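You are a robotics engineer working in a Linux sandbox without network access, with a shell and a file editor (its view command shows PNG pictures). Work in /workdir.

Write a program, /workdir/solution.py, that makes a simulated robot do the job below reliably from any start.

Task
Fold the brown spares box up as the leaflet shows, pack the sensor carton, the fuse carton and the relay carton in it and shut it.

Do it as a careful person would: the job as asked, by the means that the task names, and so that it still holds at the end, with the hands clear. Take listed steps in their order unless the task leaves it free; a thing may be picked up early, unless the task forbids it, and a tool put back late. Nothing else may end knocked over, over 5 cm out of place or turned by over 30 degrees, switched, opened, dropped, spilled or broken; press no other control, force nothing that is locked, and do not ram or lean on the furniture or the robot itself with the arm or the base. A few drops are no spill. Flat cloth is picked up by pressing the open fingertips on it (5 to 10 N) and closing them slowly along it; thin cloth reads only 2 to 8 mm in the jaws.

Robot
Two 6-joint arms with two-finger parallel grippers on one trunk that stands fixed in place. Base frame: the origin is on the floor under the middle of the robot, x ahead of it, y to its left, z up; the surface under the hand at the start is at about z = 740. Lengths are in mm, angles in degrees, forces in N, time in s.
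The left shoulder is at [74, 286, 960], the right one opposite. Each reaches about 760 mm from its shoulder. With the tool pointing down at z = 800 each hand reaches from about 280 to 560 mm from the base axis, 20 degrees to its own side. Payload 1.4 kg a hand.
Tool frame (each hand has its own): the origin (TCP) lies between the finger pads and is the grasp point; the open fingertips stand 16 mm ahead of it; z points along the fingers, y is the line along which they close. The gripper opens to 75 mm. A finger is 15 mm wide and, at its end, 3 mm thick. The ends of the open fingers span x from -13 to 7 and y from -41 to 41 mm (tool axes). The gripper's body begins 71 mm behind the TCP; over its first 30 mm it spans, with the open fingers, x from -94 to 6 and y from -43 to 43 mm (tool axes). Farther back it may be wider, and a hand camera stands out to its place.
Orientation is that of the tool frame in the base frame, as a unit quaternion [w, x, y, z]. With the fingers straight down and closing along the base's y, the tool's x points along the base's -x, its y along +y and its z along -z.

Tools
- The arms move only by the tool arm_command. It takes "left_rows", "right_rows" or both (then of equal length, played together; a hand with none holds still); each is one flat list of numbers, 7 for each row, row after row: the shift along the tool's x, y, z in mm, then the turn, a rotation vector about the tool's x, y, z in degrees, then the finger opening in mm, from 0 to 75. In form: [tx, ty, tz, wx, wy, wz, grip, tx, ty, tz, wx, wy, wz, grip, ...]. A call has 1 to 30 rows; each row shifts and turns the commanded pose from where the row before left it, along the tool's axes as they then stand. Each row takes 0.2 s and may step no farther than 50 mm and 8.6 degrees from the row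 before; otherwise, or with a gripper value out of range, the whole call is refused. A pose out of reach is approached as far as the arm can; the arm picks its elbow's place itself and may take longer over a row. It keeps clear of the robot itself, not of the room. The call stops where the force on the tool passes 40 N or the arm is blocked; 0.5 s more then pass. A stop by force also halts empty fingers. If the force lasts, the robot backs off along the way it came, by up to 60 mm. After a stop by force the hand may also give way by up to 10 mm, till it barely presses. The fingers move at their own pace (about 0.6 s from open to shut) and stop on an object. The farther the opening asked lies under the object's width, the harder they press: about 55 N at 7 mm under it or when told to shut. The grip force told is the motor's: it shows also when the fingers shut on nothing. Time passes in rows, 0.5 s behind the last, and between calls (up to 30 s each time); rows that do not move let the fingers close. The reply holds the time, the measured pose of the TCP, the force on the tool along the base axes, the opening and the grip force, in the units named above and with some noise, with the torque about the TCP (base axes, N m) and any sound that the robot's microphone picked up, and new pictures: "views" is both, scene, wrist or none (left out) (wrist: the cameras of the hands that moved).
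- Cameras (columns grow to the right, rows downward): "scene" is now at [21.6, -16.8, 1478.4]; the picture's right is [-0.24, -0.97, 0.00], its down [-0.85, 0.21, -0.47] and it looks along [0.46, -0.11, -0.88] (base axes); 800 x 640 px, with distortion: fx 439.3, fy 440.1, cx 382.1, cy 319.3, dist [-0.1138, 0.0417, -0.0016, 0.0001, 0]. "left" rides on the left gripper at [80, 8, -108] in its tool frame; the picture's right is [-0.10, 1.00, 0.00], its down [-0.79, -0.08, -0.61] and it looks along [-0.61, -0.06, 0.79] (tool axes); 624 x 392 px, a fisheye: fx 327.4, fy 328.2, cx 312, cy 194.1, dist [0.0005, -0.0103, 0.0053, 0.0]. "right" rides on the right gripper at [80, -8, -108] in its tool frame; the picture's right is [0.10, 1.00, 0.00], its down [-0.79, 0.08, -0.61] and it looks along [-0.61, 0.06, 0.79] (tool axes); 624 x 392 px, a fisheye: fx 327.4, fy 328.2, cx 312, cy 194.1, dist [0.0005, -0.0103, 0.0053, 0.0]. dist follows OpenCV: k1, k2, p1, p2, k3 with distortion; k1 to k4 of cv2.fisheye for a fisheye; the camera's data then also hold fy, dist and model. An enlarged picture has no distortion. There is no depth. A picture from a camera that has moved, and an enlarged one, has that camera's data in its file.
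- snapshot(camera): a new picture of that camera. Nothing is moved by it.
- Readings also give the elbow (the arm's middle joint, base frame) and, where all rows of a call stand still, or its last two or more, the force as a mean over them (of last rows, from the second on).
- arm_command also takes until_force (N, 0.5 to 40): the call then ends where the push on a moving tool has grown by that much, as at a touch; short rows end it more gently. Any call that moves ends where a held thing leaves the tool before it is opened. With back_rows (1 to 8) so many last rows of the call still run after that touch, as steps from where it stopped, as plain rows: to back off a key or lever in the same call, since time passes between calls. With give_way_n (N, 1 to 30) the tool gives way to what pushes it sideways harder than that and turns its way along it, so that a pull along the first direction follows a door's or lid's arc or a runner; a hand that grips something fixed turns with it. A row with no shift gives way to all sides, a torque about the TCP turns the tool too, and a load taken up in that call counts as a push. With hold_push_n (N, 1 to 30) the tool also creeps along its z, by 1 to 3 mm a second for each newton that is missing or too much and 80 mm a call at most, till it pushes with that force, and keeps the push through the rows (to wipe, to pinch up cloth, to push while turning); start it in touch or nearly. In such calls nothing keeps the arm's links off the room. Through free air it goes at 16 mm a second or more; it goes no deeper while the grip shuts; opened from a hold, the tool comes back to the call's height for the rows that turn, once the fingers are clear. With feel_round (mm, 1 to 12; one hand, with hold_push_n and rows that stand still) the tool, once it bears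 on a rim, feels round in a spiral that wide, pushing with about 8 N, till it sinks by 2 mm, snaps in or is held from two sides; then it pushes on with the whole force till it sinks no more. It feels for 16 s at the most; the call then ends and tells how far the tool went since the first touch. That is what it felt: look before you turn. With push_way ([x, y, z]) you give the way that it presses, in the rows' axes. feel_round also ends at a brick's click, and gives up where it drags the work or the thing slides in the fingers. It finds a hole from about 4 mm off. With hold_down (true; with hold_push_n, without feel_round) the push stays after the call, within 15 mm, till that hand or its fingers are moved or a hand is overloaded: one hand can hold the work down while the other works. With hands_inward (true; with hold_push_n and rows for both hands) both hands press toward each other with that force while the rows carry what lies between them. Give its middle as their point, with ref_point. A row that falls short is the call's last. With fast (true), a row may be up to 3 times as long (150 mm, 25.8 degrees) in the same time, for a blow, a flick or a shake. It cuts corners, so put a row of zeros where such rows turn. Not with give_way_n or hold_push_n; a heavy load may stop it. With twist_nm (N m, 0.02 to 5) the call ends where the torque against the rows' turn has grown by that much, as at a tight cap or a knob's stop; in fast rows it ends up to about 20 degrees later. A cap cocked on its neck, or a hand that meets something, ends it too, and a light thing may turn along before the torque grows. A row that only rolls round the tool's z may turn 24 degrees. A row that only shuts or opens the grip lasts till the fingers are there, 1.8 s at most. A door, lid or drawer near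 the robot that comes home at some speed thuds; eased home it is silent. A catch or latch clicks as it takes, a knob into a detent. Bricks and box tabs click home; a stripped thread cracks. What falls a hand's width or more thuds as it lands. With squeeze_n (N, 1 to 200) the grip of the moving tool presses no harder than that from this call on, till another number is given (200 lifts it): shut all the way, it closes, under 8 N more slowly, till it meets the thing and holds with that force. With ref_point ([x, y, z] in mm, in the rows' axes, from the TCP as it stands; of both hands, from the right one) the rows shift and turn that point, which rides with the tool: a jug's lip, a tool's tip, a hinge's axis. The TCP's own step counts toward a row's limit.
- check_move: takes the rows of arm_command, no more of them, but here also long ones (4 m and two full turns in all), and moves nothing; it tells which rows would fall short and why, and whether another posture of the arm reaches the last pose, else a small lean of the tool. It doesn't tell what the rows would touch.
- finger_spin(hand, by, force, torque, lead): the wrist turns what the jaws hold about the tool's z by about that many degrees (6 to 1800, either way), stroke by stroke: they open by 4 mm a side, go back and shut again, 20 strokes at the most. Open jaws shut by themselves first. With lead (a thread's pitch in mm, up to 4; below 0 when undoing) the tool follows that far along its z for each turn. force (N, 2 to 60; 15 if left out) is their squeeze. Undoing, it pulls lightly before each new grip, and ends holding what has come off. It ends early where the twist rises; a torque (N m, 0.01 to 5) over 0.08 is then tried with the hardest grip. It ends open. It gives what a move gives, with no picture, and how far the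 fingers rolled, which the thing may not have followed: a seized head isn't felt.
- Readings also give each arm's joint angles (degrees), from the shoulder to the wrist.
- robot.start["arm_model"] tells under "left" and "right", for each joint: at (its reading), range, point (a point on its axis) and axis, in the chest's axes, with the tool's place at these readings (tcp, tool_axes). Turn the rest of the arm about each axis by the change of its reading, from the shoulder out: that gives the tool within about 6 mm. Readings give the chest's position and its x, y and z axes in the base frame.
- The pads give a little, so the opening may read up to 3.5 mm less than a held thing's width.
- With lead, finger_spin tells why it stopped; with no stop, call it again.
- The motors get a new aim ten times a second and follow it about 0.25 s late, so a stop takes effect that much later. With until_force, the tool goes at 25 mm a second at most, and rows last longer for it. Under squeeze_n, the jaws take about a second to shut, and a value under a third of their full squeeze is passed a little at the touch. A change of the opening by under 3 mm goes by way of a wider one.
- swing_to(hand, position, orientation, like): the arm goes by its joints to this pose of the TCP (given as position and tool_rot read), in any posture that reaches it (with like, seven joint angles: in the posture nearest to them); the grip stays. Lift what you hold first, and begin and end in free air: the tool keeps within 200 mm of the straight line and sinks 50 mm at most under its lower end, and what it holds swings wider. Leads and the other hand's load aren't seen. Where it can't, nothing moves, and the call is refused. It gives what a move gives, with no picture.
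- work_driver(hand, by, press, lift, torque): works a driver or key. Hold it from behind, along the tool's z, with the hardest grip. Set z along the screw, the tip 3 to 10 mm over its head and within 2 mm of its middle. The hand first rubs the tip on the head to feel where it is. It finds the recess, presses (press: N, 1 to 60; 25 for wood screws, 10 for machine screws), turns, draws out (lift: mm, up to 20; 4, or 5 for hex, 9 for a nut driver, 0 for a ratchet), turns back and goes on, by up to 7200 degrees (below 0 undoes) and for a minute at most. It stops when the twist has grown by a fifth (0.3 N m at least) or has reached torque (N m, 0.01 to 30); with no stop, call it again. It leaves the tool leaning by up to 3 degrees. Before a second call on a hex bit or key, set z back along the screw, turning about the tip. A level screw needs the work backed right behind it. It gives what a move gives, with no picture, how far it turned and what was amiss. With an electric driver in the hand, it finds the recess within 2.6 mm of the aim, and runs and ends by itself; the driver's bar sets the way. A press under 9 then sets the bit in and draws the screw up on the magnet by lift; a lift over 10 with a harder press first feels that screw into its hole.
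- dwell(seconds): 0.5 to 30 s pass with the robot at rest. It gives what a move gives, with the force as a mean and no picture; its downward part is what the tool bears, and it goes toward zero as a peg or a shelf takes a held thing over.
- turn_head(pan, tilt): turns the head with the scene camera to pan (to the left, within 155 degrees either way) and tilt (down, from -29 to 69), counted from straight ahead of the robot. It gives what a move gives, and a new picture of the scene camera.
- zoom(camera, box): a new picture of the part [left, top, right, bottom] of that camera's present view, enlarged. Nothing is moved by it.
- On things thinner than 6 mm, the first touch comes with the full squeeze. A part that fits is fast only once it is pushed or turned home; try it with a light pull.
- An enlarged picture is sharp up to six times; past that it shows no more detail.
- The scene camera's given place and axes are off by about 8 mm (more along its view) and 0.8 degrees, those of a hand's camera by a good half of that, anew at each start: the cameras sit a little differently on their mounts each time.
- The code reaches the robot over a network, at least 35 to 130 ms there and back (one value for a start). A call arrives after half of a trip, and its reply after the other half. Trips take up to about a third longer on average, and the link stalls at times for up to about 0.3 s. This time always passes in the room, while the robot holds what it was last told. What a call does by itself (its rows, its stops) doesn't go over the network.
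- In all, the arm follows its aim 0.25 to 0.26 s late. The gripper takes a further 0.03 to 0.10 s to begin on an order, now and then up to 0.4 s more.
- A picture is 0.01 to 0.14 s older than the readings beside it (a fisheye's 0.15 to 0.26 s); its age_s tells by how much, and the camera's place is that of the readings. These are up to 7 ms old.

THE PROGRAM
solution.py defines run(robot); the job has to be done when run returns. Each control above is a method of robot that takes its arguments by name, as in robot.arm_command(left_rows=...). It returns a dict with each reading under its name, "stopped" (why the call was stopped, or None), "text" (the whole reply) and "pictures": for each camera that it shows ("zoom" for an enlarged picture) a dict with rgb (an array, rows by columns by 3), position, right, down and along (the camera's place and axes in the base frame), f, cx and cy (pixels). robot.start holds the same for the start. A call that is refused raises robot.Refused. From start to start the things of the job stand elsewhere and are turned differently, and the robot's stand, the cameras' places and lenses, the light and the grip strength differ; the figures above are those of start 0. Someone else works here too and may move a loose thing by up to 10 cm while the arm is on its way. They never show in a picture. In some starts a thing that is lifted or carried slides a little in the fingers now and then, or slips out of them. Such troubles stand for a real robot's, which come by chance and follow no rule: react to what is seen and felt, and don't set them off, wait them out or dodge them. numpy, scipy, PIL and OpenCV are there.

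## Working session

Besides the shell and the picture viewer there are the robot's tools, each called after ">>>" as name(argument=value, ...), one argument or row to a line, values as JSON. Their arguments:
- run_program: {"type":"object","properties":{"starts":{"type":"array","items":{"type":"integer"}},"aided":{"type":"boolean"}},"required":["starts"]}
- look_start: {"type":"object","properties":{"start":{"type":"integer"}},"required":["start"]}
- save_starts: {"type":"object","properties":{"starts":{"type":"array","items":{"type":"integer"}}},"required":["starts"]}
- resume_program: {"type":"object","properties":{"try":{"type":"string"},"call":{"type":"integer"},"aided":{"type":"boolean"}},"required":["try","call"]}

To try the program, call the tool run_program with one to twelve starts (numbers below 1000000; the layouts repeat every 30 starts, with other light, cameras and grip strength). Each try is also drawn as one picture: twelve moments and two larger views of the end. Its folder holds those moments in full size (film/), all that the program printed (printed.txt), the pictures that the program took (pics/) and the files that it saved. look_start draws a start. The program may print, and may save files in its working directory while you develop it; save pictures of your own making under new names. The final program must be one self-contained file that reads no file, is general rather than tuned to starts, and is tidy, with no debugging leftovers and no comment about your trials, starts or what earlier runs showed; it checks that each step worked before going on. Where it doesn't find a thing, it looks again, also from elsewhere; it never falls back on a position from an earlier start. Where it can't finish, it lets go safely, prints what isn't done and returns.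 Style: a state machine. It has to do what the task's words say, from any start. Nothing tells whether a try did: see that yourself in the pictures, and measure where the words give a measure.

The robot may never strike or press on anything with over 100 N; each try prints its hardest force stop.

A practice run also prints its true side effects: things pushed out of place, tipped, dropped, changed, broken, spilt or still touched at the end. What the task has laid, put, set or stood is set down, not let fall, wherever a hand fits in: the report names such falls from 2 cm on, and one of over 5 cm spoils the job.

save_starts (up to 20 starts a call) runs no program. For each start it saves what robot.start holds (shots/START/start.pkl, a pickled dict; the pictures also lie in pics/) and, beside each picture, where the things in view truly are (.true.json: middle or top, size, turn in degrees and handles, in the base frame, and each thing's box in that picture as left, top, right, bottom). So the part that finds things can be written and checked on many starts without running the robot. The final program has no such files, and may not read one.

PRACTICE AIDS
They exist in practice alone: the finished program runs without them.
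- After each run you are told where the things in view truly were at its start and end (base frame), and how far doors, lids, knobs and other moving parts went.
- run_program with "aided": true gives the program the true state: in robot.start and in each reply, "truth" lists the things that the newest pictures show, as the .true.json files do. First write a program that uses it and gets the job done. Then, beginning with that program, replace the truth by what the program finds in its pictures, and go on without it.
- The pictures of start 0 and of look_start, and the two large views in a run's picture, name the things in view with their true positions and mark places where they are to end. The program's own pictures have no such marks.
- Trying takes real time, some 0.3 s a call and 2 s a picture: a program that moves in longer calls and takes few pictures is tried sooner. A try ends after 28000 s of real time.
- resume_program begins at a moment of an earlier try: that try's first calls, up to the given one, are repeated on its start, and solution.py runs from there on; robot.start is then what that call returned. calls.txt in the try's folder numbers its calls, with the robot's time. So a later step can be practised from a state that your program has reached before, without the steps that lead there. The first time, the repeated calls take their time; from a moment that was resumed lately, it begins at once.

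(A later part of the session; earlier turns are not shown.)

>>> run_program(
  starts=[34,35,37,45,50,52,53,55,56,57,58,59],
  aided=true,
)

```text
start 34: the program ran to its end; ended at 673 s after 220 calls; force stops 0; side effects: none; picture: runs/096_start34/film.png
truly, at the start (base frame, mm): brown spares box middle [411.0, -106.0, 741.0], turned -68.0 degrees; sensor carton middle [547.0, 278.0, 752.0], turned -57.0 degrees; brown spares box inside top [413.0, -106.0, 743.0], turned -68.0 degrees; fuse carton middle [379.0, -341.0, 750.0], turned 105.0 degrees; relay carton middle [487.0, -400.0, 753.0], turned 125.0 degrees; brown spares box left front ear middle [281.0, -29.0, 741.0], turned to 0.0 degrees (shut 90.0, open 0.0); brown spares box left side middle [366.0, 6.0, 741.0], turned to 0.0 degrees (shut 90.0, open 0.0); brown spares box right front ear middle [371.0, -252.0, 741.0], turned to 0.0 degrees (shut 90.0, open 0.0); brown spares box inner wall middle [286.0, -157.0, 741.0], turned to 0.0 degrees (shut 90.0, open 0.0); brown spares box wall top middle [306.0, -149.0, 741.0], turned to -0.0 degrees (shut 90.0, open 0.0); brown spares box left back ear middle [450.0, 39.0, 741.0], turned to 0.0 degrees (shut 90.0, open 0.0); brown spares box front wall middle [327.0, -140.0, 741.0], turned to -0.0 degrees (shut 90.0, open 0.0); brown spares box right side middle [456.0, -218.0, 741.0], turned to 0.0 degrees (shut 90.0, open 0.0); brown spares box back wall middle [495.0, -73.0, 741.0], turned to -0.0 degrees (shut 90.0, open 0.0); brown spares box left lid wing middle [536.0, 63.0, 741.0], turned to 0.0 degrees (shut 90.0, open 0.0); brown spares box right back ear middle [539.0, -185.0, 741.0], turned to 0.0 degrees (shut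 90.0, open 0.0)
truly, at the end (base frame, mm): brown spares box middle [388.0, -6.0, 741.0], turned -177.0 degrees; sensor carton middle [446.0, -5.0, 755.0], turned -177.0 degrees; brown spares box inside top [388.0, -8.0, 743.0], turned -177.0 degrees; fuse carton middle [384.0, -6.0, 753.0], turned 3.0 degrees; relay carton middle [328.0, -8.0, 756.0], turned 4.0 degrees; brown spares box wall top middle [385.0, 62.0, 780.0], turned to 85.3 degrees (shut 90.0, open 0.0); brown spares box front wall middle [385.0, 66.0, 761.0], turned to 89.2 degrees (shut 90.0, open 0.0); brown spares box back wall middle [391.0, -79.0, 761.0], turned to 86.8 degrees (shut 90.0, open 0.0); brown spares box inner wall middle [385.0, 58.0, 761.0], turned to 93.6 degrees (shut 90.0, open 0.0); brown spares box lid flap middle [385.0, 54.0, 763.0], turned to 85.4 degrees (shut 90.0, open 0.0); brown spares box right back ear middle [311.0, -78.0, 761.0], turned to 89.4 degrees (shut 90.0, open 0.0); brown spares box right front ear middle [307.0, 59.0, 761.0], turned to 89.5 degrees (shut 90.0, open 0.0); brown spares box left back ear middle [471.0, -71.0, 760.0], turned to 89.3 degrees (shut 90.0, open 0.0); brown spares box lid middle [388.0, -13.0, 779.0], turned to 93.8 degrees (shut 90.0, open 0.0); brown spares box right lid wing middle [294.0, -15.0, 765.0], turned to 98.7 degrees (shut 90.0, open 0.0); brown spares box right side middle [286.0, -11.0, 761.0], turned to 89.0 degrees (shut 90.0, open 0.0)
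truly, parts that move: brown spares box left front ear turns from 90 (shut) to 0 (open) degrees: 0 at the start, -74.7 to 161.2 on the way, 89.5 at the end; brown spares box left side turns from 90 (shut) to 0 (open) degrees: 0 at the start, 0 to 159.3 on the way, 90.9 at the end; brown spares box right front ear turns from 90 (shut) to 0 (open) degrees: 0 at the start, -73.5 to 157.5 on the way, 89.5 at the end; brown spares box inner wall turns from 90 (shut) to 0 (open) degrees: 0 at the start, 0 to 109.2 on the way, 93.6 at the end; brown spares box wall top turns from 90 (shut) to 0 (open) degrees: -0 at the start, -0 to 98.4 on the way, 85.3 at the end; brown spares box left back ear turns from 90 (shut) to 0 (open) degrees: 0 at the start, -74.6 to 155.3 on the way, 89.3 at the end; brown spares box front wall turns from 90 (shut) to 0 (open) degrees: -0 at the start, -0.1 to 91.2 on the way, 89.2 at the end; brown spares box right side turns from 90 (shut) to 0 (open) degrees: 0 at the start, -0.1 to 159 on the way, 89 at the end
The box is folded, packed and shut.
DONE t673 {}

start 35: the program ran to its end; ended at 997 s after 331 calls; force stops 1, the hardest at 41 N; side effects: none; picture: runs/096_start35/film.png
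truly, at the start (base frame, mm): brown spares box middle [416.0, -90.0, 741.0], turned -98.0 degrees; sensor carton middle [332.0, 180.0, 752.0], turned -178.0 degrees; brown spares box inside top [417.0, -90.0, 743.0], turned -98.0 degrees; fuse carton middle [456.0, -465.0, 750.0], turned -34.0 degrees; relay carton middle [484.0, -305.0, 753.0], turned 138.0 degrees; brown spares box left front ear middle [341.0, 42.0, 741.0], turned to 0.0 degrees (shut 90.0, open 0.0); brown spares box right front ear middle [309.0, -197.0, 741.0], turned to 0.0 degrees (shut 90.0, open 0.0); brown spares box inner wall middle [282.0, -72.0, 741.0], turned to 0.0 degrees (shut 90.0, open 0.0); brown spares box wall top middle [304.0, -75.0, 741.0], turned to -0.0 degrees (shut 90.0, open 0.0); brown spares box right side middle [399.0, -209.0, 741.0], turned to 0.0 degrees (shut 90.0, open 0.0); brown spares box front wall middle [326.0, -78.0, 741.0], turned to -0.0 degrees (shut 90.0, open 0.0); brown spares box left side middle [432.0, 30.0, 741.0], turned to 0.0 degrees (shut 90.0, open 0.0); brown spares box right back ear middle [489.0, -221.0, 741.0], turned to 0.0 degrees (shut 90.0, open 0.0); brown spares box left back ear middle [521.0, 17.0, 741.0], turned to 0.0 degrees (shut 90.0, open 0.0); brown spares box back wall middle [506.0, -102.0, 741.0], turned to -0.0 degrees (shut 90.0, open 0.0); brown spares box right lid wing middle [578.0, -224.0, 741.0], turned to 0.0 degrees (shut 90.0, open 0.0)
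truly, at the end (base frame, mm): brown spares box middle [386.0, -21.0, 741.0], turned -179.0 degrees; sensor carton middle [446.0, -17.0, 755.0], turned 180.0 degrees; brown spares box inside top [386.0, -23.0, 743.0], turned -179.0 degrees; fuse carton middle [380.0, -21.0, 753.0], turned -179.0 degrees; relay carton middle [322.0, -21.0, 756.0], turned 2.0 degrees; brown spares box lid flap middle [387.0, -71.0, 908.0], turned to 41.1 degrees (shut 90.0, open 0.0); brown spares box lid middle [387.0, -100.0, 836.0], turned to 53.2 degrees (shut 90.0, open 0.0); brown spares box right lid wing middle [290.0, -87.0, 835.0], turned to 89.3 degrees (shut 90.0, open 0.0); brown spares box left lid wing middle [482.0, -85.0, 835.0], turned to 97.3 degrees (shut 90.0, open 0.0); brown spares box wall top middle [386.0, 47.0, 780.0], turned to 83.0 degrees (shut 90.0, open 0.0); brown spares box back wall middle [387.0, -105.0, 756.0], turned to 51.2 degrees (shut 90.0, open 0.0); brown spares box front wall middle [386.0, 51.0, 761.0], turned to 89.2 degrees (shut 90.0, open 0.0); brown spares box inner wall middle [386.0, 44.0, 762.0], turned to 95.8 degrees (shut 90.0, open 0.0); brown spares box right back ear middle [308.0, -91.0, 760.0], turned to 88.7 degrees (shut 90.0, open 0.0); brown spares box left front ear middle [463.0, 48.0, 760.0], turned to 89.5 degrees (shut 90.0, open 0.0); brown spares box left back ear middle [466.0, -89.0, 760.0], turned to 89.1 degrees (shut 90.0, open 0.0)
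truly, parts that move: brown spares box left front ear turns from 90 (shut) to 0 (open) degrees: 0 at the start, -72.5 to 163.7 on the way, 89.5 at the end; brown spares box right front ear turns from 90 (shut) to 0 (open) degrees: 0 at the start, -74.1 to 157.7 on the way, 89.5 at the end; brown spares box inner wall turns from 90 (shut) to 0 (open) degrees: 0 at the start, 0 to 109 on the way, 95.8 at the end; brown spares box wall top turns from 90 (shut) to 0 (open) degrees: -0 at the start, -0 to 98.2 on the way, 83 at the end; brown spares box right side turns from 90 (shut) to 0 (open) degrees: 0 at the start, -0.1 to 159.1 on the way, 91.6 at the end; brown spares box front wall turns from 90 (shut) to 0 (open) degrees: -0 at the start, -0.1 to 91.2 on the way, 89.2 at the end; brown spares box left side turns from 90 (shut) to 0 (open) degrees: 0 at the start, -0.1 to 158.7 on the way, 91.4 at the end; brown spares box right back ear turns from 90 (shut) to 0 (open) degrees: 0 at the start, -74.1 to 163.7 on the way, 88.7 at the end
Trouble while shutting the lid: a hand fell short of its way
Trouble while letting go: a hand fell short of its way
Not done: shutting the lid
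SHUT t997 {'clear': 2, 'crease by edge': 2, '(carry, <State.SHUT: shutting the lid>)': 3, 'shut': 7}

start 37: the program ran to its end; ended at 726 s after 237 calls; force stops 0; side effects: none; picture: runs/096_start37/film.png
truly, at the start (base frame, mm): brown spares box middle [454.0, -24.0, 741.0], turned -105.0 degrees; sensor carton middle [556.0, 353.0, 752.0], turned 93.0 degrees; brown spares box inside top [455.0, -25.0, 743.0], turned -105.0 degrees; fuse carton middle [316.0, -247.0, 750.0], turned -93.0 degrees; relay carton middle [499.0, -289.0, 753.0], turned -19.0 degrees; brown spares box right front ear middle [334.0, -116.0, 741.0], turned to 0.0 degrees (shut 90.0, open 0.0); brown spares box right side middle [422.0, -141.0, 741.0], turned to 0.0 degrees (shut 90.0, open 0.0); brown spares box right back ear middle [509.0, -164.0, 741.0], turned to 0.0 degrees (shut 90.0, open 0.0); brown spares box front wall middle [366.0, 0.0, 741.0], turned to -0.0 degrees (shut 90.0, open 0.0); brown spares box wall top middle [345.0, 5.0, 741.0], turned to -0.0 degrees (shut 90.0, open 0.0); brown spares box inner wall middle [323.0, 11.0, 741.0], turned to 0.0 degrees (shut 90.0, open 0.0); brown spares box left front ear middle [397.0, 116.0, 741.0], turned to 0.0 degrees (shut 90.0, open 0.0); brown spares box back wall middle [541.0, -48.0, 741.0], turned to -0.0 degrees (shut 90.0, open 0.0); brown spares box right lid wing middle [597.0, -178.0, 741.0], turned to 0.0 degrees (shut 90.0, open 0.0); brown spares box left side middle [485.0, 92.0, 741.0], turned to 0.0 degrees (shut 90.0, open 0.0); brown spares box lid middle [624.0, -70.0, 741.0], turned to 0.0 degrees (shut 90.0, open 0.0)
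truly, at the end (base frame, mm): brown spares box middle [389.0, -12.0, 741.0], turned -179.0 degrees; sensor carton middle [446.0, -9.0, 755.0], turned 2.0 degrees; brown spares box inside top [389.0, -14.0, 743.0], turned -179.0 degrees; brown spares box wall top middle [387.0, 57.0, 780.0], turned to 85.5 degrees (shut 90.0, open 0.0); brown spares box front wall middle [387.0, 60.0, 761.0], turned to 89.2 degrees (shut 90.0, open 0.0); brown spares box back wall middle [390.0, -84.0, 761.0], turned to 86.8 degrees (shut 90.0, open 0.0); brown spares box inner wall middle [387.0, 53.0, 761.0], turned to 93.4 degrees (shut 90.0, open 0.0); brown spares box lid flap middle [388.0, 48.0, 763.0], turned to 85.2 degrees (shut 90.0, open 0.0); brown spares box lid middle [389.0, -19.0, 778.0], turned to 94.1 degrees (shut 90.0, open 0.0); brown spares box right lid wing middle [294.0, -19.0, 765.0], turned to 99.3 degrees (shut 90.0, open 0.0); brown spares box right side middle [288.0, -14.0, 761.0], turned to 91.1 degrees (shut 90.0, open 0.0); brown spares box left lid wing middle [484.0, -15.0, 764.0], turned to 98.8 degrees (shut 90.0, open 0.0); brown spares box left side middle [490.0, -10.0, 761.0], turned to 89.9 degrees (shut 90.0, open 0.0); leaflet middle [787.0, 332.0, 873.0], turned -86.0 degrees
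truly, parts that move: brown spares box right front ear turns from 90 (shut) to 0 (open) degrees: 0 at the start, -74.3 to 159.5 on the way, 89.5 at the end; brown spares box right side turns from 90 (shut) to 0 (open) degrees: 0 at the start, -0.1 to 159.2 on the way, 91.1 at the end; brown spares box right back ear turns from 90 (shut) to 0 (open) degrees: 0 at the start, -74.3 to 160.8 on the way, 89.3 at the end; brown spares box front wall turns from 90 (shut) to 0 (open) degrees: -0 at the start, -0.1 to 91.2 on the way, 89.2 at the end; brown spares box wall top turns from 90 (shut) to 0 (open) degrees: -0 at the start, -0 to 98.2 on the way, 85.5 at the end; brown spares box inner wall turns from 90 (shut) to 0 (open) degrees: 0 at the start, 0 to 109.1 on the way, 93.4 at the end; brown spares box left front ear turns from 90 (shut) to 0 (open) degrees: 0 at the start, -73.4 to 158.7 on the way, 89.5 at the end; brown spares box back wall turns from 90 (shut) to 0 (open) degrees: -0 at the start, -0.6 to 90.7 on the way, 86.8 at the end
The box is folded, packed and shut.
DONE t726 {'clear': 2}

start 45: the program ran to its end; ended at 792 s after 264 calls; force stops 0; side effects: none; picture: runs/096_start45/film.png
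truly, at the start (base frame, mm): brown spares box middle [402.0, -108.0, 741.0], turned -97.0 degrees; sensor carton middle [477.0, 306.0, 752.0], turned 137.0 degrees; brown spares box inside top [403.0, -108.0, 743.0], turned -97.0 degrees; fuse carton middle [332.0, -350.0, 750.0], turned 82.0 degrees; relay carton middle [401.0, -439.0, 753.0], turned 15.0 degrees; brown spares box right front ear middle [296.0, -216.0, 741.0], turned to 0.0 degrees (shut 90.0, open 0.0); brown spares box left front ear middle [325.0, 23.0, 741.0], turned to 0.0 degrees (shut 90.0, open 0.0); brown spares box right side middle [387.0, -227.0, 741.0], turned to 0.0 degrees (shut 90.0, open 0.0); brown spares box inner wall middle [268.0, -91.0, 741.0], turned to 0.0 degrees (shut 90.0, open 0.0); brown spares box wall top middle [289.0, -94.0, 741.0], turned to -0.0 degrees (shut 90.0, open 0.0); brown spares box front wall middle [312.0, -97.0, 741.0], turned to -0.0 degrees (shut 90.0, open 0.0); brown spares box left side middle [416.0, 12.0, 741.0], turned to 0.0 degrees (shut 90.0, open 0.0); brown spares box right back ear middle [477.0, -238.0, 741.0], turned to 0.0 degrees (shut 90.0, open 0.0); brown spares box left back ear middle [506.0, 1.0, 741.0], turned to 0.0 degrees (shut 90.0, open 0.0); brown spares box back wall middle [492.0, -118.0, 741.0], turned to -0.0 degrees (shut 90.0, open 0.0); brown spares box right lid wing middle [566.0, -239.0, 741.0], turned to 0.0 degrees (shut 90.0, open 0.0)
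truly, at the end (base frame, mm): brown spares box middle [396.0, -28.0, 741.0], turned -177.0 degrees; sensor carton middle [457.0, -27.0, 755.0], turned 2.0 degrees; brown spares box inside top [396.0, -29.0, 743.0], turned -177.0 degrees; fuse carton middle [391.0, -24.0, 753.0], turned 3.0 degrees; brown spares box wall top middle [393.0, 41.0, 780.0], turned to 89.5 degrees (shut 90.0, open 0.0); brown spares box front wall middle [393.0, 44.0, 761.0], turned to 89.2 degrees (shut 90.0, open 0.0); brown spares box back wall middle [399.0, -100.0, 761.0], turned to 86.7 degrees (shut 90.0, open 0.0); brown spares box inner wall middle [393.0, 37.0, 761.0], turned to 89.4 degrees (shut 90.0, open 0.0); brown spares box lid flap middle [393.0, 33.0, 764.0], turned to 85.6 degrees (shut 90.0, open 0.0); brown spares box right back ear middle [319.0, -100.0, 761.0], turned to 89.2 degrees (shut 90.0, open 0.0); brown spares box right front ear middle [314.0, 37.0, 761.0], turned to 89.5 degrees (shut 90.0, open 0.0); brown spares box left front ear middle [471.0, 44.0, 761.0], turned to 89.5 degrees (shut 90.0, open 0.0); brown spares box lid middle [396.0, -35.0, 779.0], turned to 93.5 degrees (shut 90.0, open 0.0); brown spares box left back ear middle [479.0, -92.0, 761.0], turned to 89.2 degrees (shut 90.0, open 0.0); brown spares box right lid wing middle [302.0, -37.0, 765.0], turned to 99.0 degrees (shut 90.0, open 0.0); brown spares box right side middle [294.0, -32.0, 761.0], turned to 89.1 degrees (shut 90.0, open 0.0)
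truly, parts that move: brown spares box right front ear turns from 90 (shut) to 0 (open) degrees: 0 at the start, -74.7 to 154.8 on the way, 89.5 at the end; brown spares box left front ear turns from 90 (shut) to 0 (open) degrees: 0 at the start, -73.7 to 160.3 on the way, 89.5 at the end; brown spares box right side turns from 90 (shut) to 0 (open) degrees: 0 at the start, -0.1 to 159.3 on the way, 89.1 at the end; brown spares box inner wall turns from 90 (shut) to 0 (open) degrees: 0 at the start, 0 to 108.9 on the way, 89.4 at the end; brown spares box wall top turns from 90 (shut) to 0 (open) degrees: -0 at the start, -0 to 98.1 on the way, 89.5 at the end; brown spares box front wall turns from 90 (shut) to 0 (open) degrees: -0 at the start, -0.1 to 90.6 on the way, 89.2 at the end; brown spares box left side turns from 90 (shut) to 0 (open) degrees: 0 at the start, -0.1 to 159 on the way, 89.1 at the end; brown spares box right back ear turns from 90 (shut) to 0 (open) degrees: 0 at the start, -74.6 to 164.4 on the way, 89.2 at the end
The box is folded, packed and shut.
DONE t792 {'clear': 2, 'crease by edge': 2, '(ears, -1)': 4}

start 50: the program ran to its end; ended at 745 s after 245 calls; force stops 0; side effects: none; picture: runs/096_start50/film.png
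truly, at the start (base frame, mm): brown spares box middle [345.0, -8.0, 741.0], turned -107.0 degrees; sensor carton middle [334.0, 229.0, 752.0], turned 56.0 degrees; brown spares box inside top [346.0, -9.0, 743.0], turned -107.0 degrees; fuse carton middle [482.0, -248.0, 750.0], turned 1.0 degrees; relay carton middle [254.0, -273.0, 753.0], turned -5.0 degrees; brown spares box left front ear middle [293.0, 134.0, 741.0], turned to 0.0 degrees (shut 90.0, open 0.0); brown spares box left side middle [380.0, 107.0, 741.0], turned to 0.0 degrees (shut 90.0, open 0.0); brown spares box front wall middle [258.0, 19.0, 741.0], turned to -0.0 degrees (shut 90.0, open 0.0); brown spares box wall top middle [237.0, 25.0, 741.0], turned to -0.0 degrees (shut 90.0, open 0.0); brown spares box inner wall middle [216.0, 32.0, 741.0], turned to 0.0 degrees (shut 90.0, open 0.0); brown spares box left back ear middle [466.0, 80.0, 741.0], turned to 0.0 degrees (shut 90.0, open 0.0); brown spares box right side middle [309.0, -123.0, 741.0], turned to 0.0 degrees (shut 90.0, open 0.0); brown spares box right back ear middle [395.0, -150.0, 741.0], turned to 0.0 degrees (shut 90.0, open 0.0); brown spares box back wall middle [432.0, -35.0, 741.0], turned to -0.0 degrees (shut 90.0, open 0.0); brown spares box right front ear middle [222.0, -96.0, 741.0], turned to 0.0 degrees (shut 90.0, open 0.0); brown spares box right lid wing middle [483.0, -167.0, 741.0], turned to 0.0 degrees (shut 90.0, open 0.0)
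truly, at the end (base frame, mm): brown spares box middle [387.0, -1.0, 741.0], turned -177.0 degrees; sensor carton middle [444.0, 2.0, 755.0], turned 3.0 degrees; brown spares box inside top [387.0, -3.0, 743.0], turned -177.0 degrees; fuse carton middle [386.0, 2.0, 753.0], turned -177.0 degrees; brown spares box wall top middle [383.0, 67.0, 780.0], turned to 84.7 degrees (shut 90.0, open 0.0); brown spares box front wall middle [383.0, 71.0, 761.0], turned to 89.2 degrees (shut 90.0, open 0.0); brown spares box back wall middle [390.0, -74.0, 761.0], turned to 86.9 degrees (shut 90.0, open 0.0); brown spares box inner wall middle [383.0, 64.0, 762.0], turned to 94.2 degrees (shut 90.0, open 0.0); brown spares box lid flap middle [383.0, 59.0, 758.0], turned to 83.5 degrees (shut 90.0, open 0.0); brown spares box right back ear middle [311.0, -74.0, 760.0], turned to 89.3 degrees (shut 90.0, open 0.0); brown spares box left front ear middle [460.0, 71.0, 760.0], turned to 89.5 degrees (shut 90.0, open 0.0); brown spares box left back ear middle [469.0, -65.0, 760.0], turned to 89.3 degrees (shut 90.0, open 0.0); brown spares box lid middle [387.0, -8.0, 776.0], turned to 95.9 degrees (shut 90.0, open 0.0); brown spares box right lid wing middle [292.0, -11.0, 762.0], turned to 97.2 degrees (shut 90.0, open 0.0); brown spares box right side middle [286.0, -6.0, 761.0], turned to 91.3 degrees (shut 90.0, open 0.0); brown spares box left lid wing middle [482.0, -1.0, 762.0], turned to 98.2 degrees (shut 90.0, open 0.0)
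truly, parts that move: brown spares box left front ear turns from 90 (shut) to 0 (open) degrees: 0 at the start, -76.4 to 153.4 on the way, 89.5 at the end; brown spares box left side turns from 90 (shut) to 0 (open) degrees: 0 at the start, -0.1 to 159.8 on the way, 91.1 at the end; brown spares box front wall turns from 90 (shut) to 0 (open) degrees: -0 at the start, -0.1 to 90.9 on the way, 89.2 at the end; brown spares box wall top turns from 90 (shut) to 0 (open) degrees: -0 at the start, -0 to 93.1 on the way, 84.7 at the end; brown spares box inner wall turns from 90 (shut) to 0 (open) degrees: 0 at the start, 0 to 108.7 on the way, 94.2 at the end; brown spares box left back ear turns from 90 (shut) to 0 (open) degrees: 0 at the start, -76.3 to 155.3 on the way, 89.3 at the end; brown spares box right side turns from 90 (shut) to 0 (open) degrees: 0 at the start, 0 to 158.9 on the way, 91.3 at the end; brown spares box right back ear turns from 90 (shut) to 0 (open) degrees: 0 at the start, -73.3 to 162.9 on the way, 89.3 at the end
The box is folded, packed and shut.
DONE t745 {'clear': 3, 'slide': 2}

start 52: the program ran to its end; ended at 724 s after 234 calls; force stops 0; side effects: none; picture: runs/096_start52/film.png
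truly, at the start (base frame, mm): brown spares box middle [422.0, 72.0, 741.0], turned -108.0 degrees; sensor carton middle [483.0, 393.0, 752.0], turned 16.0 degrees; brown spares box inside top [424.0, 72.0, 743.0], turned -108.0 degrees; fuse carton middle [307.0, -204.0, 750.0], turned -4.0 degrees; relay carton middle [405.0, -175.0, 753.0], turned 81.0 degrees; brown spares box left front ear middle [372.0, 215.0, 741.0], turned to 0.0 degrees (shut 90.0, open 0.0); brown spares box wall top middle [314.0, 107.0, 741.0], turned to -0.0 degrees (shut 90.0, open 0.0); brown spares box inner wall middle [293.0, 113.0, 741.0], turned to 0.0 degrees (shut 90.0, open 0.0); brown spares box front wall middle [336.0, 100.0, 741.0], turned to -0.0 degrees (shut 90.0, open 0.0); brown spares box right front ear middle [298.0, -14.0, 741.0], turned to 0.0 degrees (shut 90.0, open 0.0); brown spares box right side middle [385.0, -43.0, 741.0], turned to 0.0 degrees (shut 90.0, open 0.0); brown spares box left side middle [459.0, 187.0, 741.0], turned to 0.0 degrees (shut 90.0, open 0.0); brown spares box right back ear middle [471.0, -70.0, 741.0], turned to 0.0 degrees (shut 90.0, open 0.0); brown spares box left back ear middle [545.0, 159.0, 741.0], turned to 0.0 degrees (shut 90.0, open 0.0); brown spares box back wall middle [508.0, 44.0, 741.0], turned to -0.0 degrees (shut 90.0, open 0.0); brown spares box right lid wing middle [558.0, -88.0, 741.0], turned to 0.0 degrees (shut 90.0, open 0.0)
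truly, at the end (base frame, mm): brown spares box middle [379.0, -5.0, 741.0], turned -178.0 degrees; sensor carton middle [436.0, -1.0, 755.0], turned 2.0 degrees; brown spares box inside top [379.0, -7.0, 743.0], turned -178.0 degrees; brown spares box wall top middle [376.0, 63.0, 780.0], turned to 85.2 degrees (shut 90.0, open 0.0); brown spares box front wall middle [376.0, 66.0, 761.0], turned to 89.2 degrees (shut 90.0, open 0.0); brown spares box back wall middle [382.0, -78.0, 761.0], turned to 87.0 degrees (shut 90.0, open 0.0); brown spares box inner wall middle [377.0, 59.0, 762.0], turned to 93.7 degrees (shut 90.0, open 0.0); brown spares box lid flap middle [377.0, 55.0, 758.0], turned to 83.5 degrees (shut 90.0, open 0.0); brown spares box lid middle [379.0, -12.0, 776.0], turned to 95.9 degrees (shut 90.0, open 0.0); brown spares box right lid wing middle [284.0, -14.0, 762.0], turned to 98.6 degrees (shut 90.0, open 0.0); brown spares box right side middle [278.0, -9.0, 761.0], turned to 91.7 degrees (shut 90.0, open 0.0); brown spares box left lid wing middle [474.0, -7.0, 762.0], turned to 99.0 degrees (shut 90.0, open 0.0); brown spares box left side middle [480.0, -2.0, 761.0], turned to 91.0 degrees (shut 90.0, open 0.0)
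truly, parts that move: brown spares box left front ear turns from 90 (shut) to 0 (open) degrees: 0 at the start, -75.5 to 155.8 on the way, 89.5 at the end; brown spares box wall top turns from 90 (shut) to 0 (open) degrees: -0 at the start, -0 to 97.8 on the way, 85.2 at the end; brown spares box inner wall turns from 90 (shut) to 0 (open) degrees: 0 at the start, 0 to 108.9 on the way, 93.7 at the end; brown spares box front wall turns from 90 (shut) to 0 (open) degrees: -0 at the start, -0.1 to 90.8 on the way, 89.2 at the end; brown spares box right front ear turns from 90 (shut) to 0 (open) degrees: 0 at the start, -75.1 to 156.4 on the way, 89.5 at the end; brown spares box right side turns from 90 (shut) to 0 (open) degrees: 0 at the start, -0.1 to 159.4 on the way, 91.7 at the end; brown spares box left side turns from 90 (shut) to 0 (open) degrees: 0 at the start, -0.1 to 159.6 on the way, 91 at the end; brown spares box right back ear turns from 90 (shut) to 0 (open) degrees: 0 at the start, -75.1 to 160 on the way, 89.4 at the end
The box is folded, packed and shut.
DONE t724 {'clear': 2}

start 53: the program ran to its end; ended at 716 s after 234 calls; force stops 1, the hardest at 40 N; side effects: none; picture: runs/096_start53/film.png
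truly, at the start (base frame, mm): brown spares box middle [462.0, -41.0, 741.0], turned -90.0 degrees; sensor carton middle [438.0, 192.0, 752.0], turned -120.0 degrees; brown spares box inside top [463.0, -41.0, 743.0], turned -90.0 degrees; fuse carton middle [521.0, -279.0, 750.0], turned 178.0 degrees; relay carton middle [432.0, -390.0, 753.0], turned 48.0 degrees; brown spares box right front ear middle [370.0, -162.0, 741.0], turned to 0.0 degrees (shut 90.0, open 0.0); brown spares box right side middle [462.0, -162.0, 741.0], turned to 0.0 degrees (shut 90.0, open 0.0); brown spares box left front ear middle [370.0, 79.0, 741.0], turned to 0.0 degrees (shut 90.0, open 0.0); brown spares box wall top middle [349.0, -42.0, 741.0], turned to -0.0 degrees (shut 90.0, open 0.0); brown spares box front wall middle [371.0, -41.0, 741.0], turned to -0.0 degrees (shut 90.0, open 0.0); brown spares box inner wall middle [327.0, -42.0, 741.0], turned to 0.0 degrees (shut 90.0, open 0.0); brown spares box right back ear middle [552.0, -161.0, 741.0], turned to 0.0 degrees (shut 90.0, open 0.0); brown spares box left side middle [461.0, 80.0, 741.0], turned to 0.0 degrees (shut 90.0, open 0.0); brown spares box back wall middle [552.0, -41.0, 741.0], turned to -0.0 degrees (shut 90.0, open 0.0); brown spares box right lid wing middle [641.0, -152.0, 741.0], turned to 0.0 degrees (shut 90.0, open 0.0); brown spares box left back ear middle [551.0, 79.0, 741.0], turned to 0.0 degrees (shut 90.0, open 0.0)
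truly, at the end (base frame, mm): brown spares box middle [381.0, -8.0, 741.0], turned -176.0 degrees; sensor carton middle [433.0, -8.0, 755.0], turned -175.0 degrees; brown spares box inside top [381.0, -10.0, 743.0], turned -176.0 degrees; brown spares box wall top middle [376.0, 60.0, 780.0], turned to 85.6 degrees (shut 90.0, open 0.0); brown spares box front wall middle [376.0, 64.0, 761.0], turned to 89.2 degrees (shut 90.0, open 0.0); brown spares box inner wall middle [376.0, 57.0, 761.0], turned to 93.3 degrees (shut 90.0, open 0.0); brown spares box lid flap middle [376.0, 52.0, 758.0], turned to 83.5 degrees (shut 90.0, open 0.0); brown spares box back wall middle [387.0, -80.0, 761.0], turned to 87.0 degrees (shut 90.0, open 0.0); brown spares box right back ear middle [307.0, -82.0, 760.0], turned to 89.5 degrees (shut 90.0, open 0.0); brown spares box left front ear middle [453.0, 66.0, 760.0], turned to 89.5 degrees (shut 90.0, open 0.0); brown spares box left back ear middle [466.0, -70.0, 760.0], turned to 89.3 degrees (shut 90.0, open 0.0); brown spares box lid middle [382.0, -15.0, 776.0], turned to 95.9 degrees (shut 90.0, open 0.0); brown spares box right lid wing middle [287.0, -21.0, 762.0], turned to 98.4 degrees (shut 90.0, open 0.0); brown spares box right side middle [280.0, -16.0, 761.0], turned to 89.7 degrees (shut 90.0, open 0.0); brown spares box left side middle [482.0, 0.0, 761.0], turned to 90.9 degrees (shut 90.0, open 0.0); brown spares box left lid wing middle [476.0, -6.0, 762.0], turned to 98.2 degrees (shut 90.0, open 0.0)
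truly, parts that move: brown spares box right front ear turns from 90 (shut) to 0 (open) degrees: 0 at the start, -77 to 155.1 on the way, 89.5 at the end; brown spares box right side turns from 90 (shut) to 0 (open) degrees: 0 at the start, -0.1 to 160 on the way, 89.7 at the end; brown spares box left front ear turns from 90 (shut) to 0 (open) degrees: 0 at the start, -78.9 to 150.9 on the way, 89.5 at the end; brown spares box wall top turns from 90 (shut) to 0 (open) degrees: -0 at the start, -0 to 97.7 on the way, 85.6 at the end; brown spares box front wall turns from 90 (shut) to 0 (open) degrees: -0 at the start, -0.1 to 90.9 on the way, 89.2 at the end; brown spares box inner wall turns from 90 (shut) to 0 (open) degrees: 0 at the start, 0 to 108.1 on the way, 93.3 at the end; brown spares box right back ear turns from 90 (shut) to 0 (open) degrees: 0 at the start, -77 to 157.7 on the way, 89.5 at the end; brown spares box left side turns from 90 (shut) to 0 (open) degrees: 0 at the start, -0.1 to 160.7 on the way, 90.9 at the end
The box is folded, packed and shut.
DONE t716 {'clear': 2}

start 55: the program ran to its end; ended at 738 s after 250 calls; force stops 0; side effects: none; picture: runs/096_start55/film.png
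truly, at the start (base frame, mm): brown spares box middle [368.0, 140.0, 741.0], turned -128.0 degrees; sensor carton middle [451.0, 339.0, 752.0], turned -100.0 degrees; brown spares box inside top [370.0, 139.0, 743.0], turned -128.0 degrees; fuse carton middle [378.0, -231.0, 750.0], turned 107.0 degrees; relay carton middle [494.0, -189.0, 753.0], turned 19.0 degrees; brown spares box right back ear middle [365.0, -10.0, 741.0], turned to 0.0 degrees (shut 90.0, open 0.0); brown spares box right side middle [294.0, 45.0, 741.0], turned to 0.0 degrees (shut 90.0, open 0.0); brown spares box front wall middle [297.0, 196.0, 741.0], turned to -0.0 degrees (shut 90.0, open 0.0); brown spares box wall top middle [279.0, 210.0, 741.0], turned to -0.0 degrees (shut 90.0, open 0.0); brown spares box inner wall middle [262.0, 224.0, 741.0], turned to 0.0 degrees (shut 90.0, open 0.0); brown spares box right front ear middle [222.0, 102.0, 741.0], turned to 0.0 degrees (shut 90.0, open 0.0); brown spares box right lid wing middle [440.0, -58.0, 741.0], turned to 0.0 degrees (shut 90.0, open 0.0); brown spares box left front ear middle [371.0, 292.0, 741.0], turned to 0.0 degrees (shut 90.0, open 0.0); brown spares box back wall middle [440.0, 84.0, 741.0], turned to -0.0 degrees (shut 90.0, open 0.0); brown spares box left side middle [443.0, 235.0, 741.0], turned to 0.0 degrees (shut 90.0, open 0.0); brown spares box lid middle [507.0, 31.0, 741.0], turned to 0.0 degrees (shut 90.0, open 0.0)
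truly, at the end (base frame, mm): brown spares box middle [390.0, -8.0, 741.0], turned -178.0 degrees; sensor carton middle [447.0, -6.0, 755.0], turned -178.0 degrees; brown spares box inside top [390.0, -10.0, 743.0], turned -178.0 degrees; relay carton middle [327.0, -10.0, 756.0], turned -178.0 degrees; brown spares box wall top middle [387.0, 60.0, 780.0], turned to 86.8 degrees (shut 90.0, open 0.0); brown spares box front wall middle [387.0, 64.0, 761.0], turned to 89.2 degrees (shut 90.0, open 0.0); brown spares box inner wall middle [387.0, 56.0, 761.0], turned to 92.1 degrees (shut 90.0, open 0.0); brown spares box back wall middle [393.0, -81.0, 761.0], turned to 86.8 degrees (shut 90.0, open 0.0); brown spares box lid flap middle [388.0, 52.0, 762.0], turned to 84.8 degrees (shut 90.0, open 0.0); brown spares box right back ear middle [313.0, -80.0, 761.0], turned to 89.3 degrees (shut 90.0, open 0.0); brown spares box right front ear middle [309.0, 57.0, 761.0], turned to 89.5 degrees (shut 90.0, open 0.0); brown spares box left back ear middle [473.0, -73.0, 761.0], turned to 89.2 degrees (shut 90.0, open 0.0); brown spares box lid middle [390.0, -15.0, 778.0], turned to 94.5 degrees (shut 90.0, open 0.0); brown spares box right lid wing middle [295.0, -17.0, 764.0], turned to 97.2 degrees (shut 90.0, open 0.0); brown spares box right side middle [288.0, -13.0, 761.0], turned to 89.2 degrees (shut 90.0, open 0.0); brown spares box left lid wing middle [485.0, -9.0, 764.0], turned to 98.5 degrees (shut 90.0, open 0.0)
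truly, parts that move: brown spares box right back ear turns from 90 (shut) to 0 (open) degrees: 0 at the start, -55 to 156.8 on the way, 89.3 at the end; brown spares box right side turns from 90 (shut) to 0 (open) degrees: 0 at the start, -0.1 to 153.7 on the way, 89.2 at the end; brown spares box front wall turns from 90 (shut) to 0 (open) degrees: -0 at the start, -0.1 to 90.9 on the way, 89.2 at the end; brown spares box wall top turns from 90 (shut) to 0 (open) degrees: -0 at the start, -0 to 97.6 on the way, 86.8 at the end; brown spares box inner wall turns from 90 (shut) to 0 (open) degrees: 0 at the start, 0 to 108.7 on the way, 92.1 at the end; brown spares box right front ear turns from 90 (shut) to 0 (open) degrees: 0 at the start, -55 to 160.4 on the way, 89.5 at the end; brown spares box right lid wing turns from 90 (shut) to 0 (open) degrees: 0 at the start, 0 to 170.6 on the way, 97.2 at the end; brown spares box left front ear turns from 90 (shut) to 0 (open) degrees: 0 at the start, -76.1 to 156.9 on the way, 89.5 at the end
Trouble while packing the cartons: the sensor carton is not under the hand
The box is folded, packed and shut.
DONE t738 {'clear': 2, 'slide': 2, '(pack, sensor)': 2}

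start 56: the program ran to its end; ended at 706 s after 231 calls; force stops 2, the hardest at 40 N; side effects: none; picture: runs/096_start56/film.png
truly, at the start (base frame, mm): brown spares box middle [447.0, 65.0, 741.0], turned -90.0 degrees; sensor carton middle [587.0, 365.0, 752.0], turned -167.0 degrees; brown spares box inside top [449.0, 65.0, 743.0], turned -90.0 degrees; fuse carton middle [517.0, -192.0, 750.0], turned 70.0 degrees; relay carton middle [412.0, -191.0, 753.0], turned -111.0 degrees; brown spares box right front ear middle [356.0, -56.0, 741.0], turned to 0.0 degrees (shut 90.0, open 0.0); brown spares box right side middle [447.0, -56.0, 741.0], turned to 0.0 degrees (shut 90.0, open 0.0); brown spares box left front ear middle [355.0, 185.0, 741.0], turned to 0.0 degrees (shut 90.0, open 0.0); brown spares box inner wall middle [312.0, 64.0, 741.0], turned to 0.0 degrees (shut 90.0, open 0.0); brown spares box wall top middle [334.0, 64.0, 741.0], turned to -0.0 degrees (shut 90.0, open 0.0); brown spares box front wall middle [356.0, 64.0, 741.0], turned to -0.0 degrees (shut 90.0, open 0.0); brown spares box right back ear middle [537.0, -56.0, 741.0], turned to 0.0 degrees (shut 90.0, open 0.0); brown spares box left side middle [447.0, 185.0, 741.0], turned to 0.0 degrees (shut 90.0, open 0.0); brown spares box left back ear middle [537.0, 185.0, 741.0], turned to 0.0 degrees (shut 90.0, open 0.0); brown spares box right lid wing middle [626.0, -46.0, 741.0], turned to 0.0 degrees (shut 90.0, open 0.0); brown spares box back wall middle [538.0, 65.0, 741.0], turned to -0.0 degrees (shut 90.0, open 0.0)
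truly, at the end (base frame, mm): brown spares box middle [388.0, -2.0, 741.0], turned -178.0 degrees; sensor carton middle [448.0, 3.0, 755.0], turned -176.0 degrees; brown spares box inside top [388.0, -4.0, 743.0], turned -178.0 degrees; relay carton middle [327.0, -7.0, 756.0], turned -178.0 degrees; brown spares box wall top middle [386.0, 66.0, 780.0], turned to 86.6 degrees (shut 90.0, open 0.0); brown spares box front wall middle [385.0, 70.0, 761.0], turned to 89.2 degrees (shut 90.0, open 0.0); brown spares box back wall middle [391.0, -75.0, 761.0], turned to 86.9 degrees (shut 90.0, open 0.0); brown spares box inner wall middle [386.0, 62.0, 761.0], turned to 92.3 degrees (shut 90.0, open 0.0); brown spares box lid flap middle [386.0, 58.0, 758.0], turned to 83.5 degrees (shut 90.0, open 0.0); brown spares box right front ear middle [308.0, 63.0, 761.0], turned to 89.5 degrees (shut 90.0, open 0.0); brown spares box lid middle [389.0, -9.0, 776.0], turned to 95.9 degrees (shut 90.0, open 0.0); brown spares box right lid wing middle [293.0, -11.0, 762.0], turned to 97.2 degrees (shut 90.0, open 0.0); brown spares box right side middle [287.0, -6.0, 761.0], turned to 89.6 degrees (shut 90.0, open 0.0); brown spares box left lid wing middle [484.0, -4.0, 762.0], turned to 96.9 degrees (shut 90.0, open 0.0); brown spares box left side middle [489.0, 2.0, 761.0], turned to 91.4 degrees (shut 90.0, open 0.0)
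truly, parts that move: brown spares box right front ear turns from 90 (shut) to 0 (open) degrees: 0 at the start, -73.1 to 153.7 on the way, 89.5 at the end; brown spares box right side turns from 90 (shut) to 0 (open) degrees: 0 at the start, -0.1 to 158.9 on the way, 89.6 at the end; brown spares box left front ear turns from 90 (shut) to 0 (open) degrees: 0 at the start, -75.2 to 160.8 on the way, 89.5 at the end; brown spares box inner wall turns from 90 (shut) to 0 (open) degrees: 0 at the start, 0 to 109.1 on the way, 92.3 at the end; brown spares box wall top turns from 90 (shut) to 0 (open) degrees: -0 at the start, -0 to 98.3 on the way, 86.6 at the end; brown spares box front wall turns from 90 (shut) to 0 (open) degrees: -0 at the start, -0.2 to 91 on the way, 89.2 at the end; brown spares box right back ear turns from 90 (shut) to 0 (open) degrees: 0 at the start, -73.1 to 162.6 on the way, 89.3 at the end; brown spares box left side turns from 90 (shut) to 0 (open) degrees: 0 at the start, 0 to 159.5 on the way, 91.4 at the end
The box is folded, packed and shut.
DONE t706 {'clear': 2}

start 57: the program ran to its end; ended at 725 s after 239 calls; force stops 0; side effects: none; picture: runs/096_start57/film.png
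truly, at the start (base frame, mm): brown spares box middle [336.0, 51.0, 741.0], turned -76.0 degrees; sensor carton middle [435.0, 256.0, 752.0], turned -15.0 degrees; brown spares box inside top [338.0, 52.0, 743.0], turned -76.0 degrees; fuse carton middle [317.0, -216.0, 750.0], turned 12.0 degrees; relay carton middle [465.0, -239.0, 753.0], turned -84.0 degrees; brown spares box left side middle [307.0, 168.0, 741.0], turned to 0.0 degrees (shut 90.0, open 0.0); brown spares box left back ear middle [394.0, 190.0, 741.0], turned to 0.0 degrees (shut 90.0, open 0.0); brown spares box left front ear middle [218.0, 146.0, 741.0], turned to 0.0 degrees (shut 90.0, open 0.0); brown spares box back wall middle [424.0, 73.0, 741.0], turned to -0.0 degrees (shut 90.0, open 0.0); brown spares box front wall middle [248.0, 29.0, 741.0], turned to -0.0 degrees (shut 90.0, open 0.0); brown spares box right front ear middle [276.0, -88.0, 741.0], turned to 0.0 degrees (shut 90.0, open 0.0); brown spares box right side middle [365.0, -66.0, 741.0], turned to 0.0 degrees (shut 90.0, open 0.0); brown spares box wall top middle [226.0, 24.0, 741.0], turned to -0.0 degrees (shut 90.0, open 0.0); brown spares box inner wall middle [205.0, 19.0, 741.0], turned to -0.0 degrees (shut 90.0, open 0.0); brown spares box left lid wing middle [483.0, 202.0, 741.0], turned to 0.0 degrees (shut 90.0, open 0.0); brown spares box right back ear middle [452.0, -44.0, 741.0], turned to 0.0 degrees (shut 90.0, open 0.0)
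truly, at the end (base frame, mm): brown spares box middle [387.0, -4.0, 741.0], turned -177.0 degrees; sensor carton middle [444.0, -1.0, 755.0], turned 3.0 degrees; brown spares box inside top [387.0, -6.0, 743.0], turned -177.0 degrees; brown spares box wall top middle [383.0, 64.0, 780.0], turned to 88.1 degrees (shut 90.0, open 0.0); brown spares box front wall middle [383.0, 67.0, 761.0], turned to 89.2 degrees (shut 90.0, open 0.0); brown spares box inner wall middle [383.0, 60.0, 761.0], turned to 90.8 degrees (shut 90.0, open 0.0); brown spares box back wall middle [391.0, -77.0, 761.0], turned to 86.9 degrees (shut 90.0, open 0.0); brown spares box lid flap middle [384.0, 56.0, 758.0], turned to 83.5 degrees (shut 90.0, open 0.0); brown spares box right back ear middle [312.0, -77.0, 760.0], turned to 89.3 degrees (shut 90.0, open 0.0); brown spares box left front ear middle [461.0, 68.0, 760.0], turned to 89.5 degrees (shut 90.0, open 0.0); brown spares box lid middle [387.0, -11.0, 776.0], turned to 95.9 degrees (shut 90.0, open 0.0); brown spares box left back ear middle [470.0, -68.0, 760.0], turned to 89.3 degrees (shut 90.0, open 0.0); brown spares box right lid wing middle [293.0, -15.0, 762.0], turned to 98.7 degrees (shut 90.0, open 0.0); brown spares box right side middle [286.0, -10.0, 761.0], turned to 91.1 degrees (shut 90.0, open 0.0); brown spares box left side middle [488.0, 1.0, 761.0], turned to 91.2 degrees (shut 90.0, open 0.0); brown spares box left lid wing middle [482.0, -4.0, 762.0], turned to 98.1 degrees (shut 90.0, open 0.0)
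truly, parts that move: brown spares box left side turns from 90 (shut) to 0 (open) degrees: 0 at the start, -0.1 to 159.2 on the way, 91.2 at the end; brown spares box left back ear turns from 90 (shut) to 0 (open) degrees: 0 at the start, -74.2 to 155.1 on the way, 89.3 at the end; brown spares box left front ear turns from 90 (shut) to 0 (open) degrees: 0 at the start, -74.2 to 164.3 on the way, 89.5 at the end; brown spares box back wall turns from 90 (shut) to 0 (open) degrees: -0 at the start, -0.6 to 90.7 on the way, 86.9 at the end; brown spares box front wall turns from 90 (shut) to 0 (open) degrees: -0 at the start, -0 to 90.8 on the way, 89.2 at the end; brown spares box right front ear turns from 90 (shut) to 0 (open) degrees: 0 at the start, -74.2 to 154.4 on the way, 89.5 at the end; brown spares box right side turns from 90 (shut) to 0 (open) degrees: 0 at the start, -0.1 to 159.2 on the way, 91.1 at the end; brown spares box wall top turns from 90 (shut) to 0 (open) degrees: -0 at the start, -0 to 98.2 on the way, 88.1 at the end
The box is folded, packed and shut.
DONE t725 {'clear': 3}

start 58: the program ran to its end; ended at 762 s after 269 calls; force stops 0; side effects: none; picture: runs/096_start58/film.png
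truly, at the start (base frame, mm): brown spares box middle [374.0, 166.0, 741.0], turned -99.0 degrees; sensor carton middle [493.0, 371.0, 752.0], turned 65.0 degrees; brown spares box inside top [376.0, 166.0, 743.0], turned -99.0 degrees; fuse carton middle [532.0, -59.0, 750.0], turned -78.0 degrees; relay carton middle [409.0, -263.0, 753.0], turned -54.0 degrees; brown spares box right front ear middle [265.0, 62.0, 741.0], turned to 0.0 degrees (shut 90.0, open 0.0); brown spares box right side middle [355.0, 47.0, 741.0], turned to 0.0 degrees (shut 90.0, open 0.0); brown spares box front wall middle [285.0, 180.0, 741.0], turned to -0.0 degrees (shut 90.0, open 0.0); brown spares box wall top middle [262.0, 184.0, 741.0], turned to -0.0 degrees (shut 90.0, open 0.0); brown spares box inner wall middle [241.0, 187.0, 741.0], turned to -0.0 degrees (shut 90.0, open 0.0); brown spares box left front ear middle [303.0, 299.0, 741.0], turned to 0.0 degrees (shut 90.0, open 0.0); brown spares box right back ear middle [444.0, 33.0, 741.0], turned to 0.0 degrees (shut 90.0, open 0.0); brown spares box left side middle [393.0, 285.0, 741.0], turned to 0.0 degrees (shut 90.0, open 0.0); brown spares box back wall middle [464.0, 151.0, 741.0], turned to -0.0 degrees (shut 90.0, open 0.0); brown spares box left back ear middle [482.0, 270.0, 741.0], turned to 0.0 degrees (shut 90.0, open 0.0); brown spares box right lid wing middle [533.0, 28.0, 741.0], turned to 0.0 degrees (shut 90.0, open 0.0)
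truly, at the end (base frame, mm): brown spares box middle [393.0, -21.0, 741.0], turned -178.0 degrees; sensor carton middle [450.0, -18.0, 755.0], turned 3.0 degrees; brown spares box inside top [393.0, -23.0, 743.0], turned -178.0 degrees; fuse carton middle [392.0, -20.0, 753.0], turned -178.0 degrees; relay carton middle [337.0, -19.0, 764.0], turned -154.0 degrees; brown spares box wall top middle [390.0, 48.0, 780.0], turned to 86.9 degrees (shut 90.0, open 0.0); brown spares box lid flap middle [391.0, 39.0, 784.0], turned to 89.0 degrees (shut 90.0, open 0.0); brown spares box back wall middle [396.0, -94.0, 761.0], turned to 85.8 degrees (shut 90.0, open 0.0); brown spares box front wall middle [390.0, 51.0, 761.0], turned to 89.2 degrees (shut 90.0, open 0.0); brown spares box inner wall middle [390.0, 44.0, 761.0], turned to 92.0 degrees (shut 90.0, open 0.0); brown spares box right back ear middle [316.0, -92.0, 760.0], turned to 89.3 degrees (shut 90.0, open 0.0); brown spares box right front ear middle [313.0, 44.0, 760.0], turned to 89.5 degrees (shut 90.0, open 0.0); brown spares box lid middle [393.0, -29.0, 789.0], turned to 85.9 degrees (shut 90.0, open 0.0); brown spares box left back ear middle [475.0, -86.0, 760.0], turned to 89.3 degrees (shut 90.0, open 0.0); brown spares box right lid wing middle [298.0, -29.0, 776.0], turned to 98.5 degrees (shut 90.0, open 0.0); brown spares box right side middle [292.0, -25.0, 761.0], turned to 91.2 degrees (shut 90.0, open 0.0)
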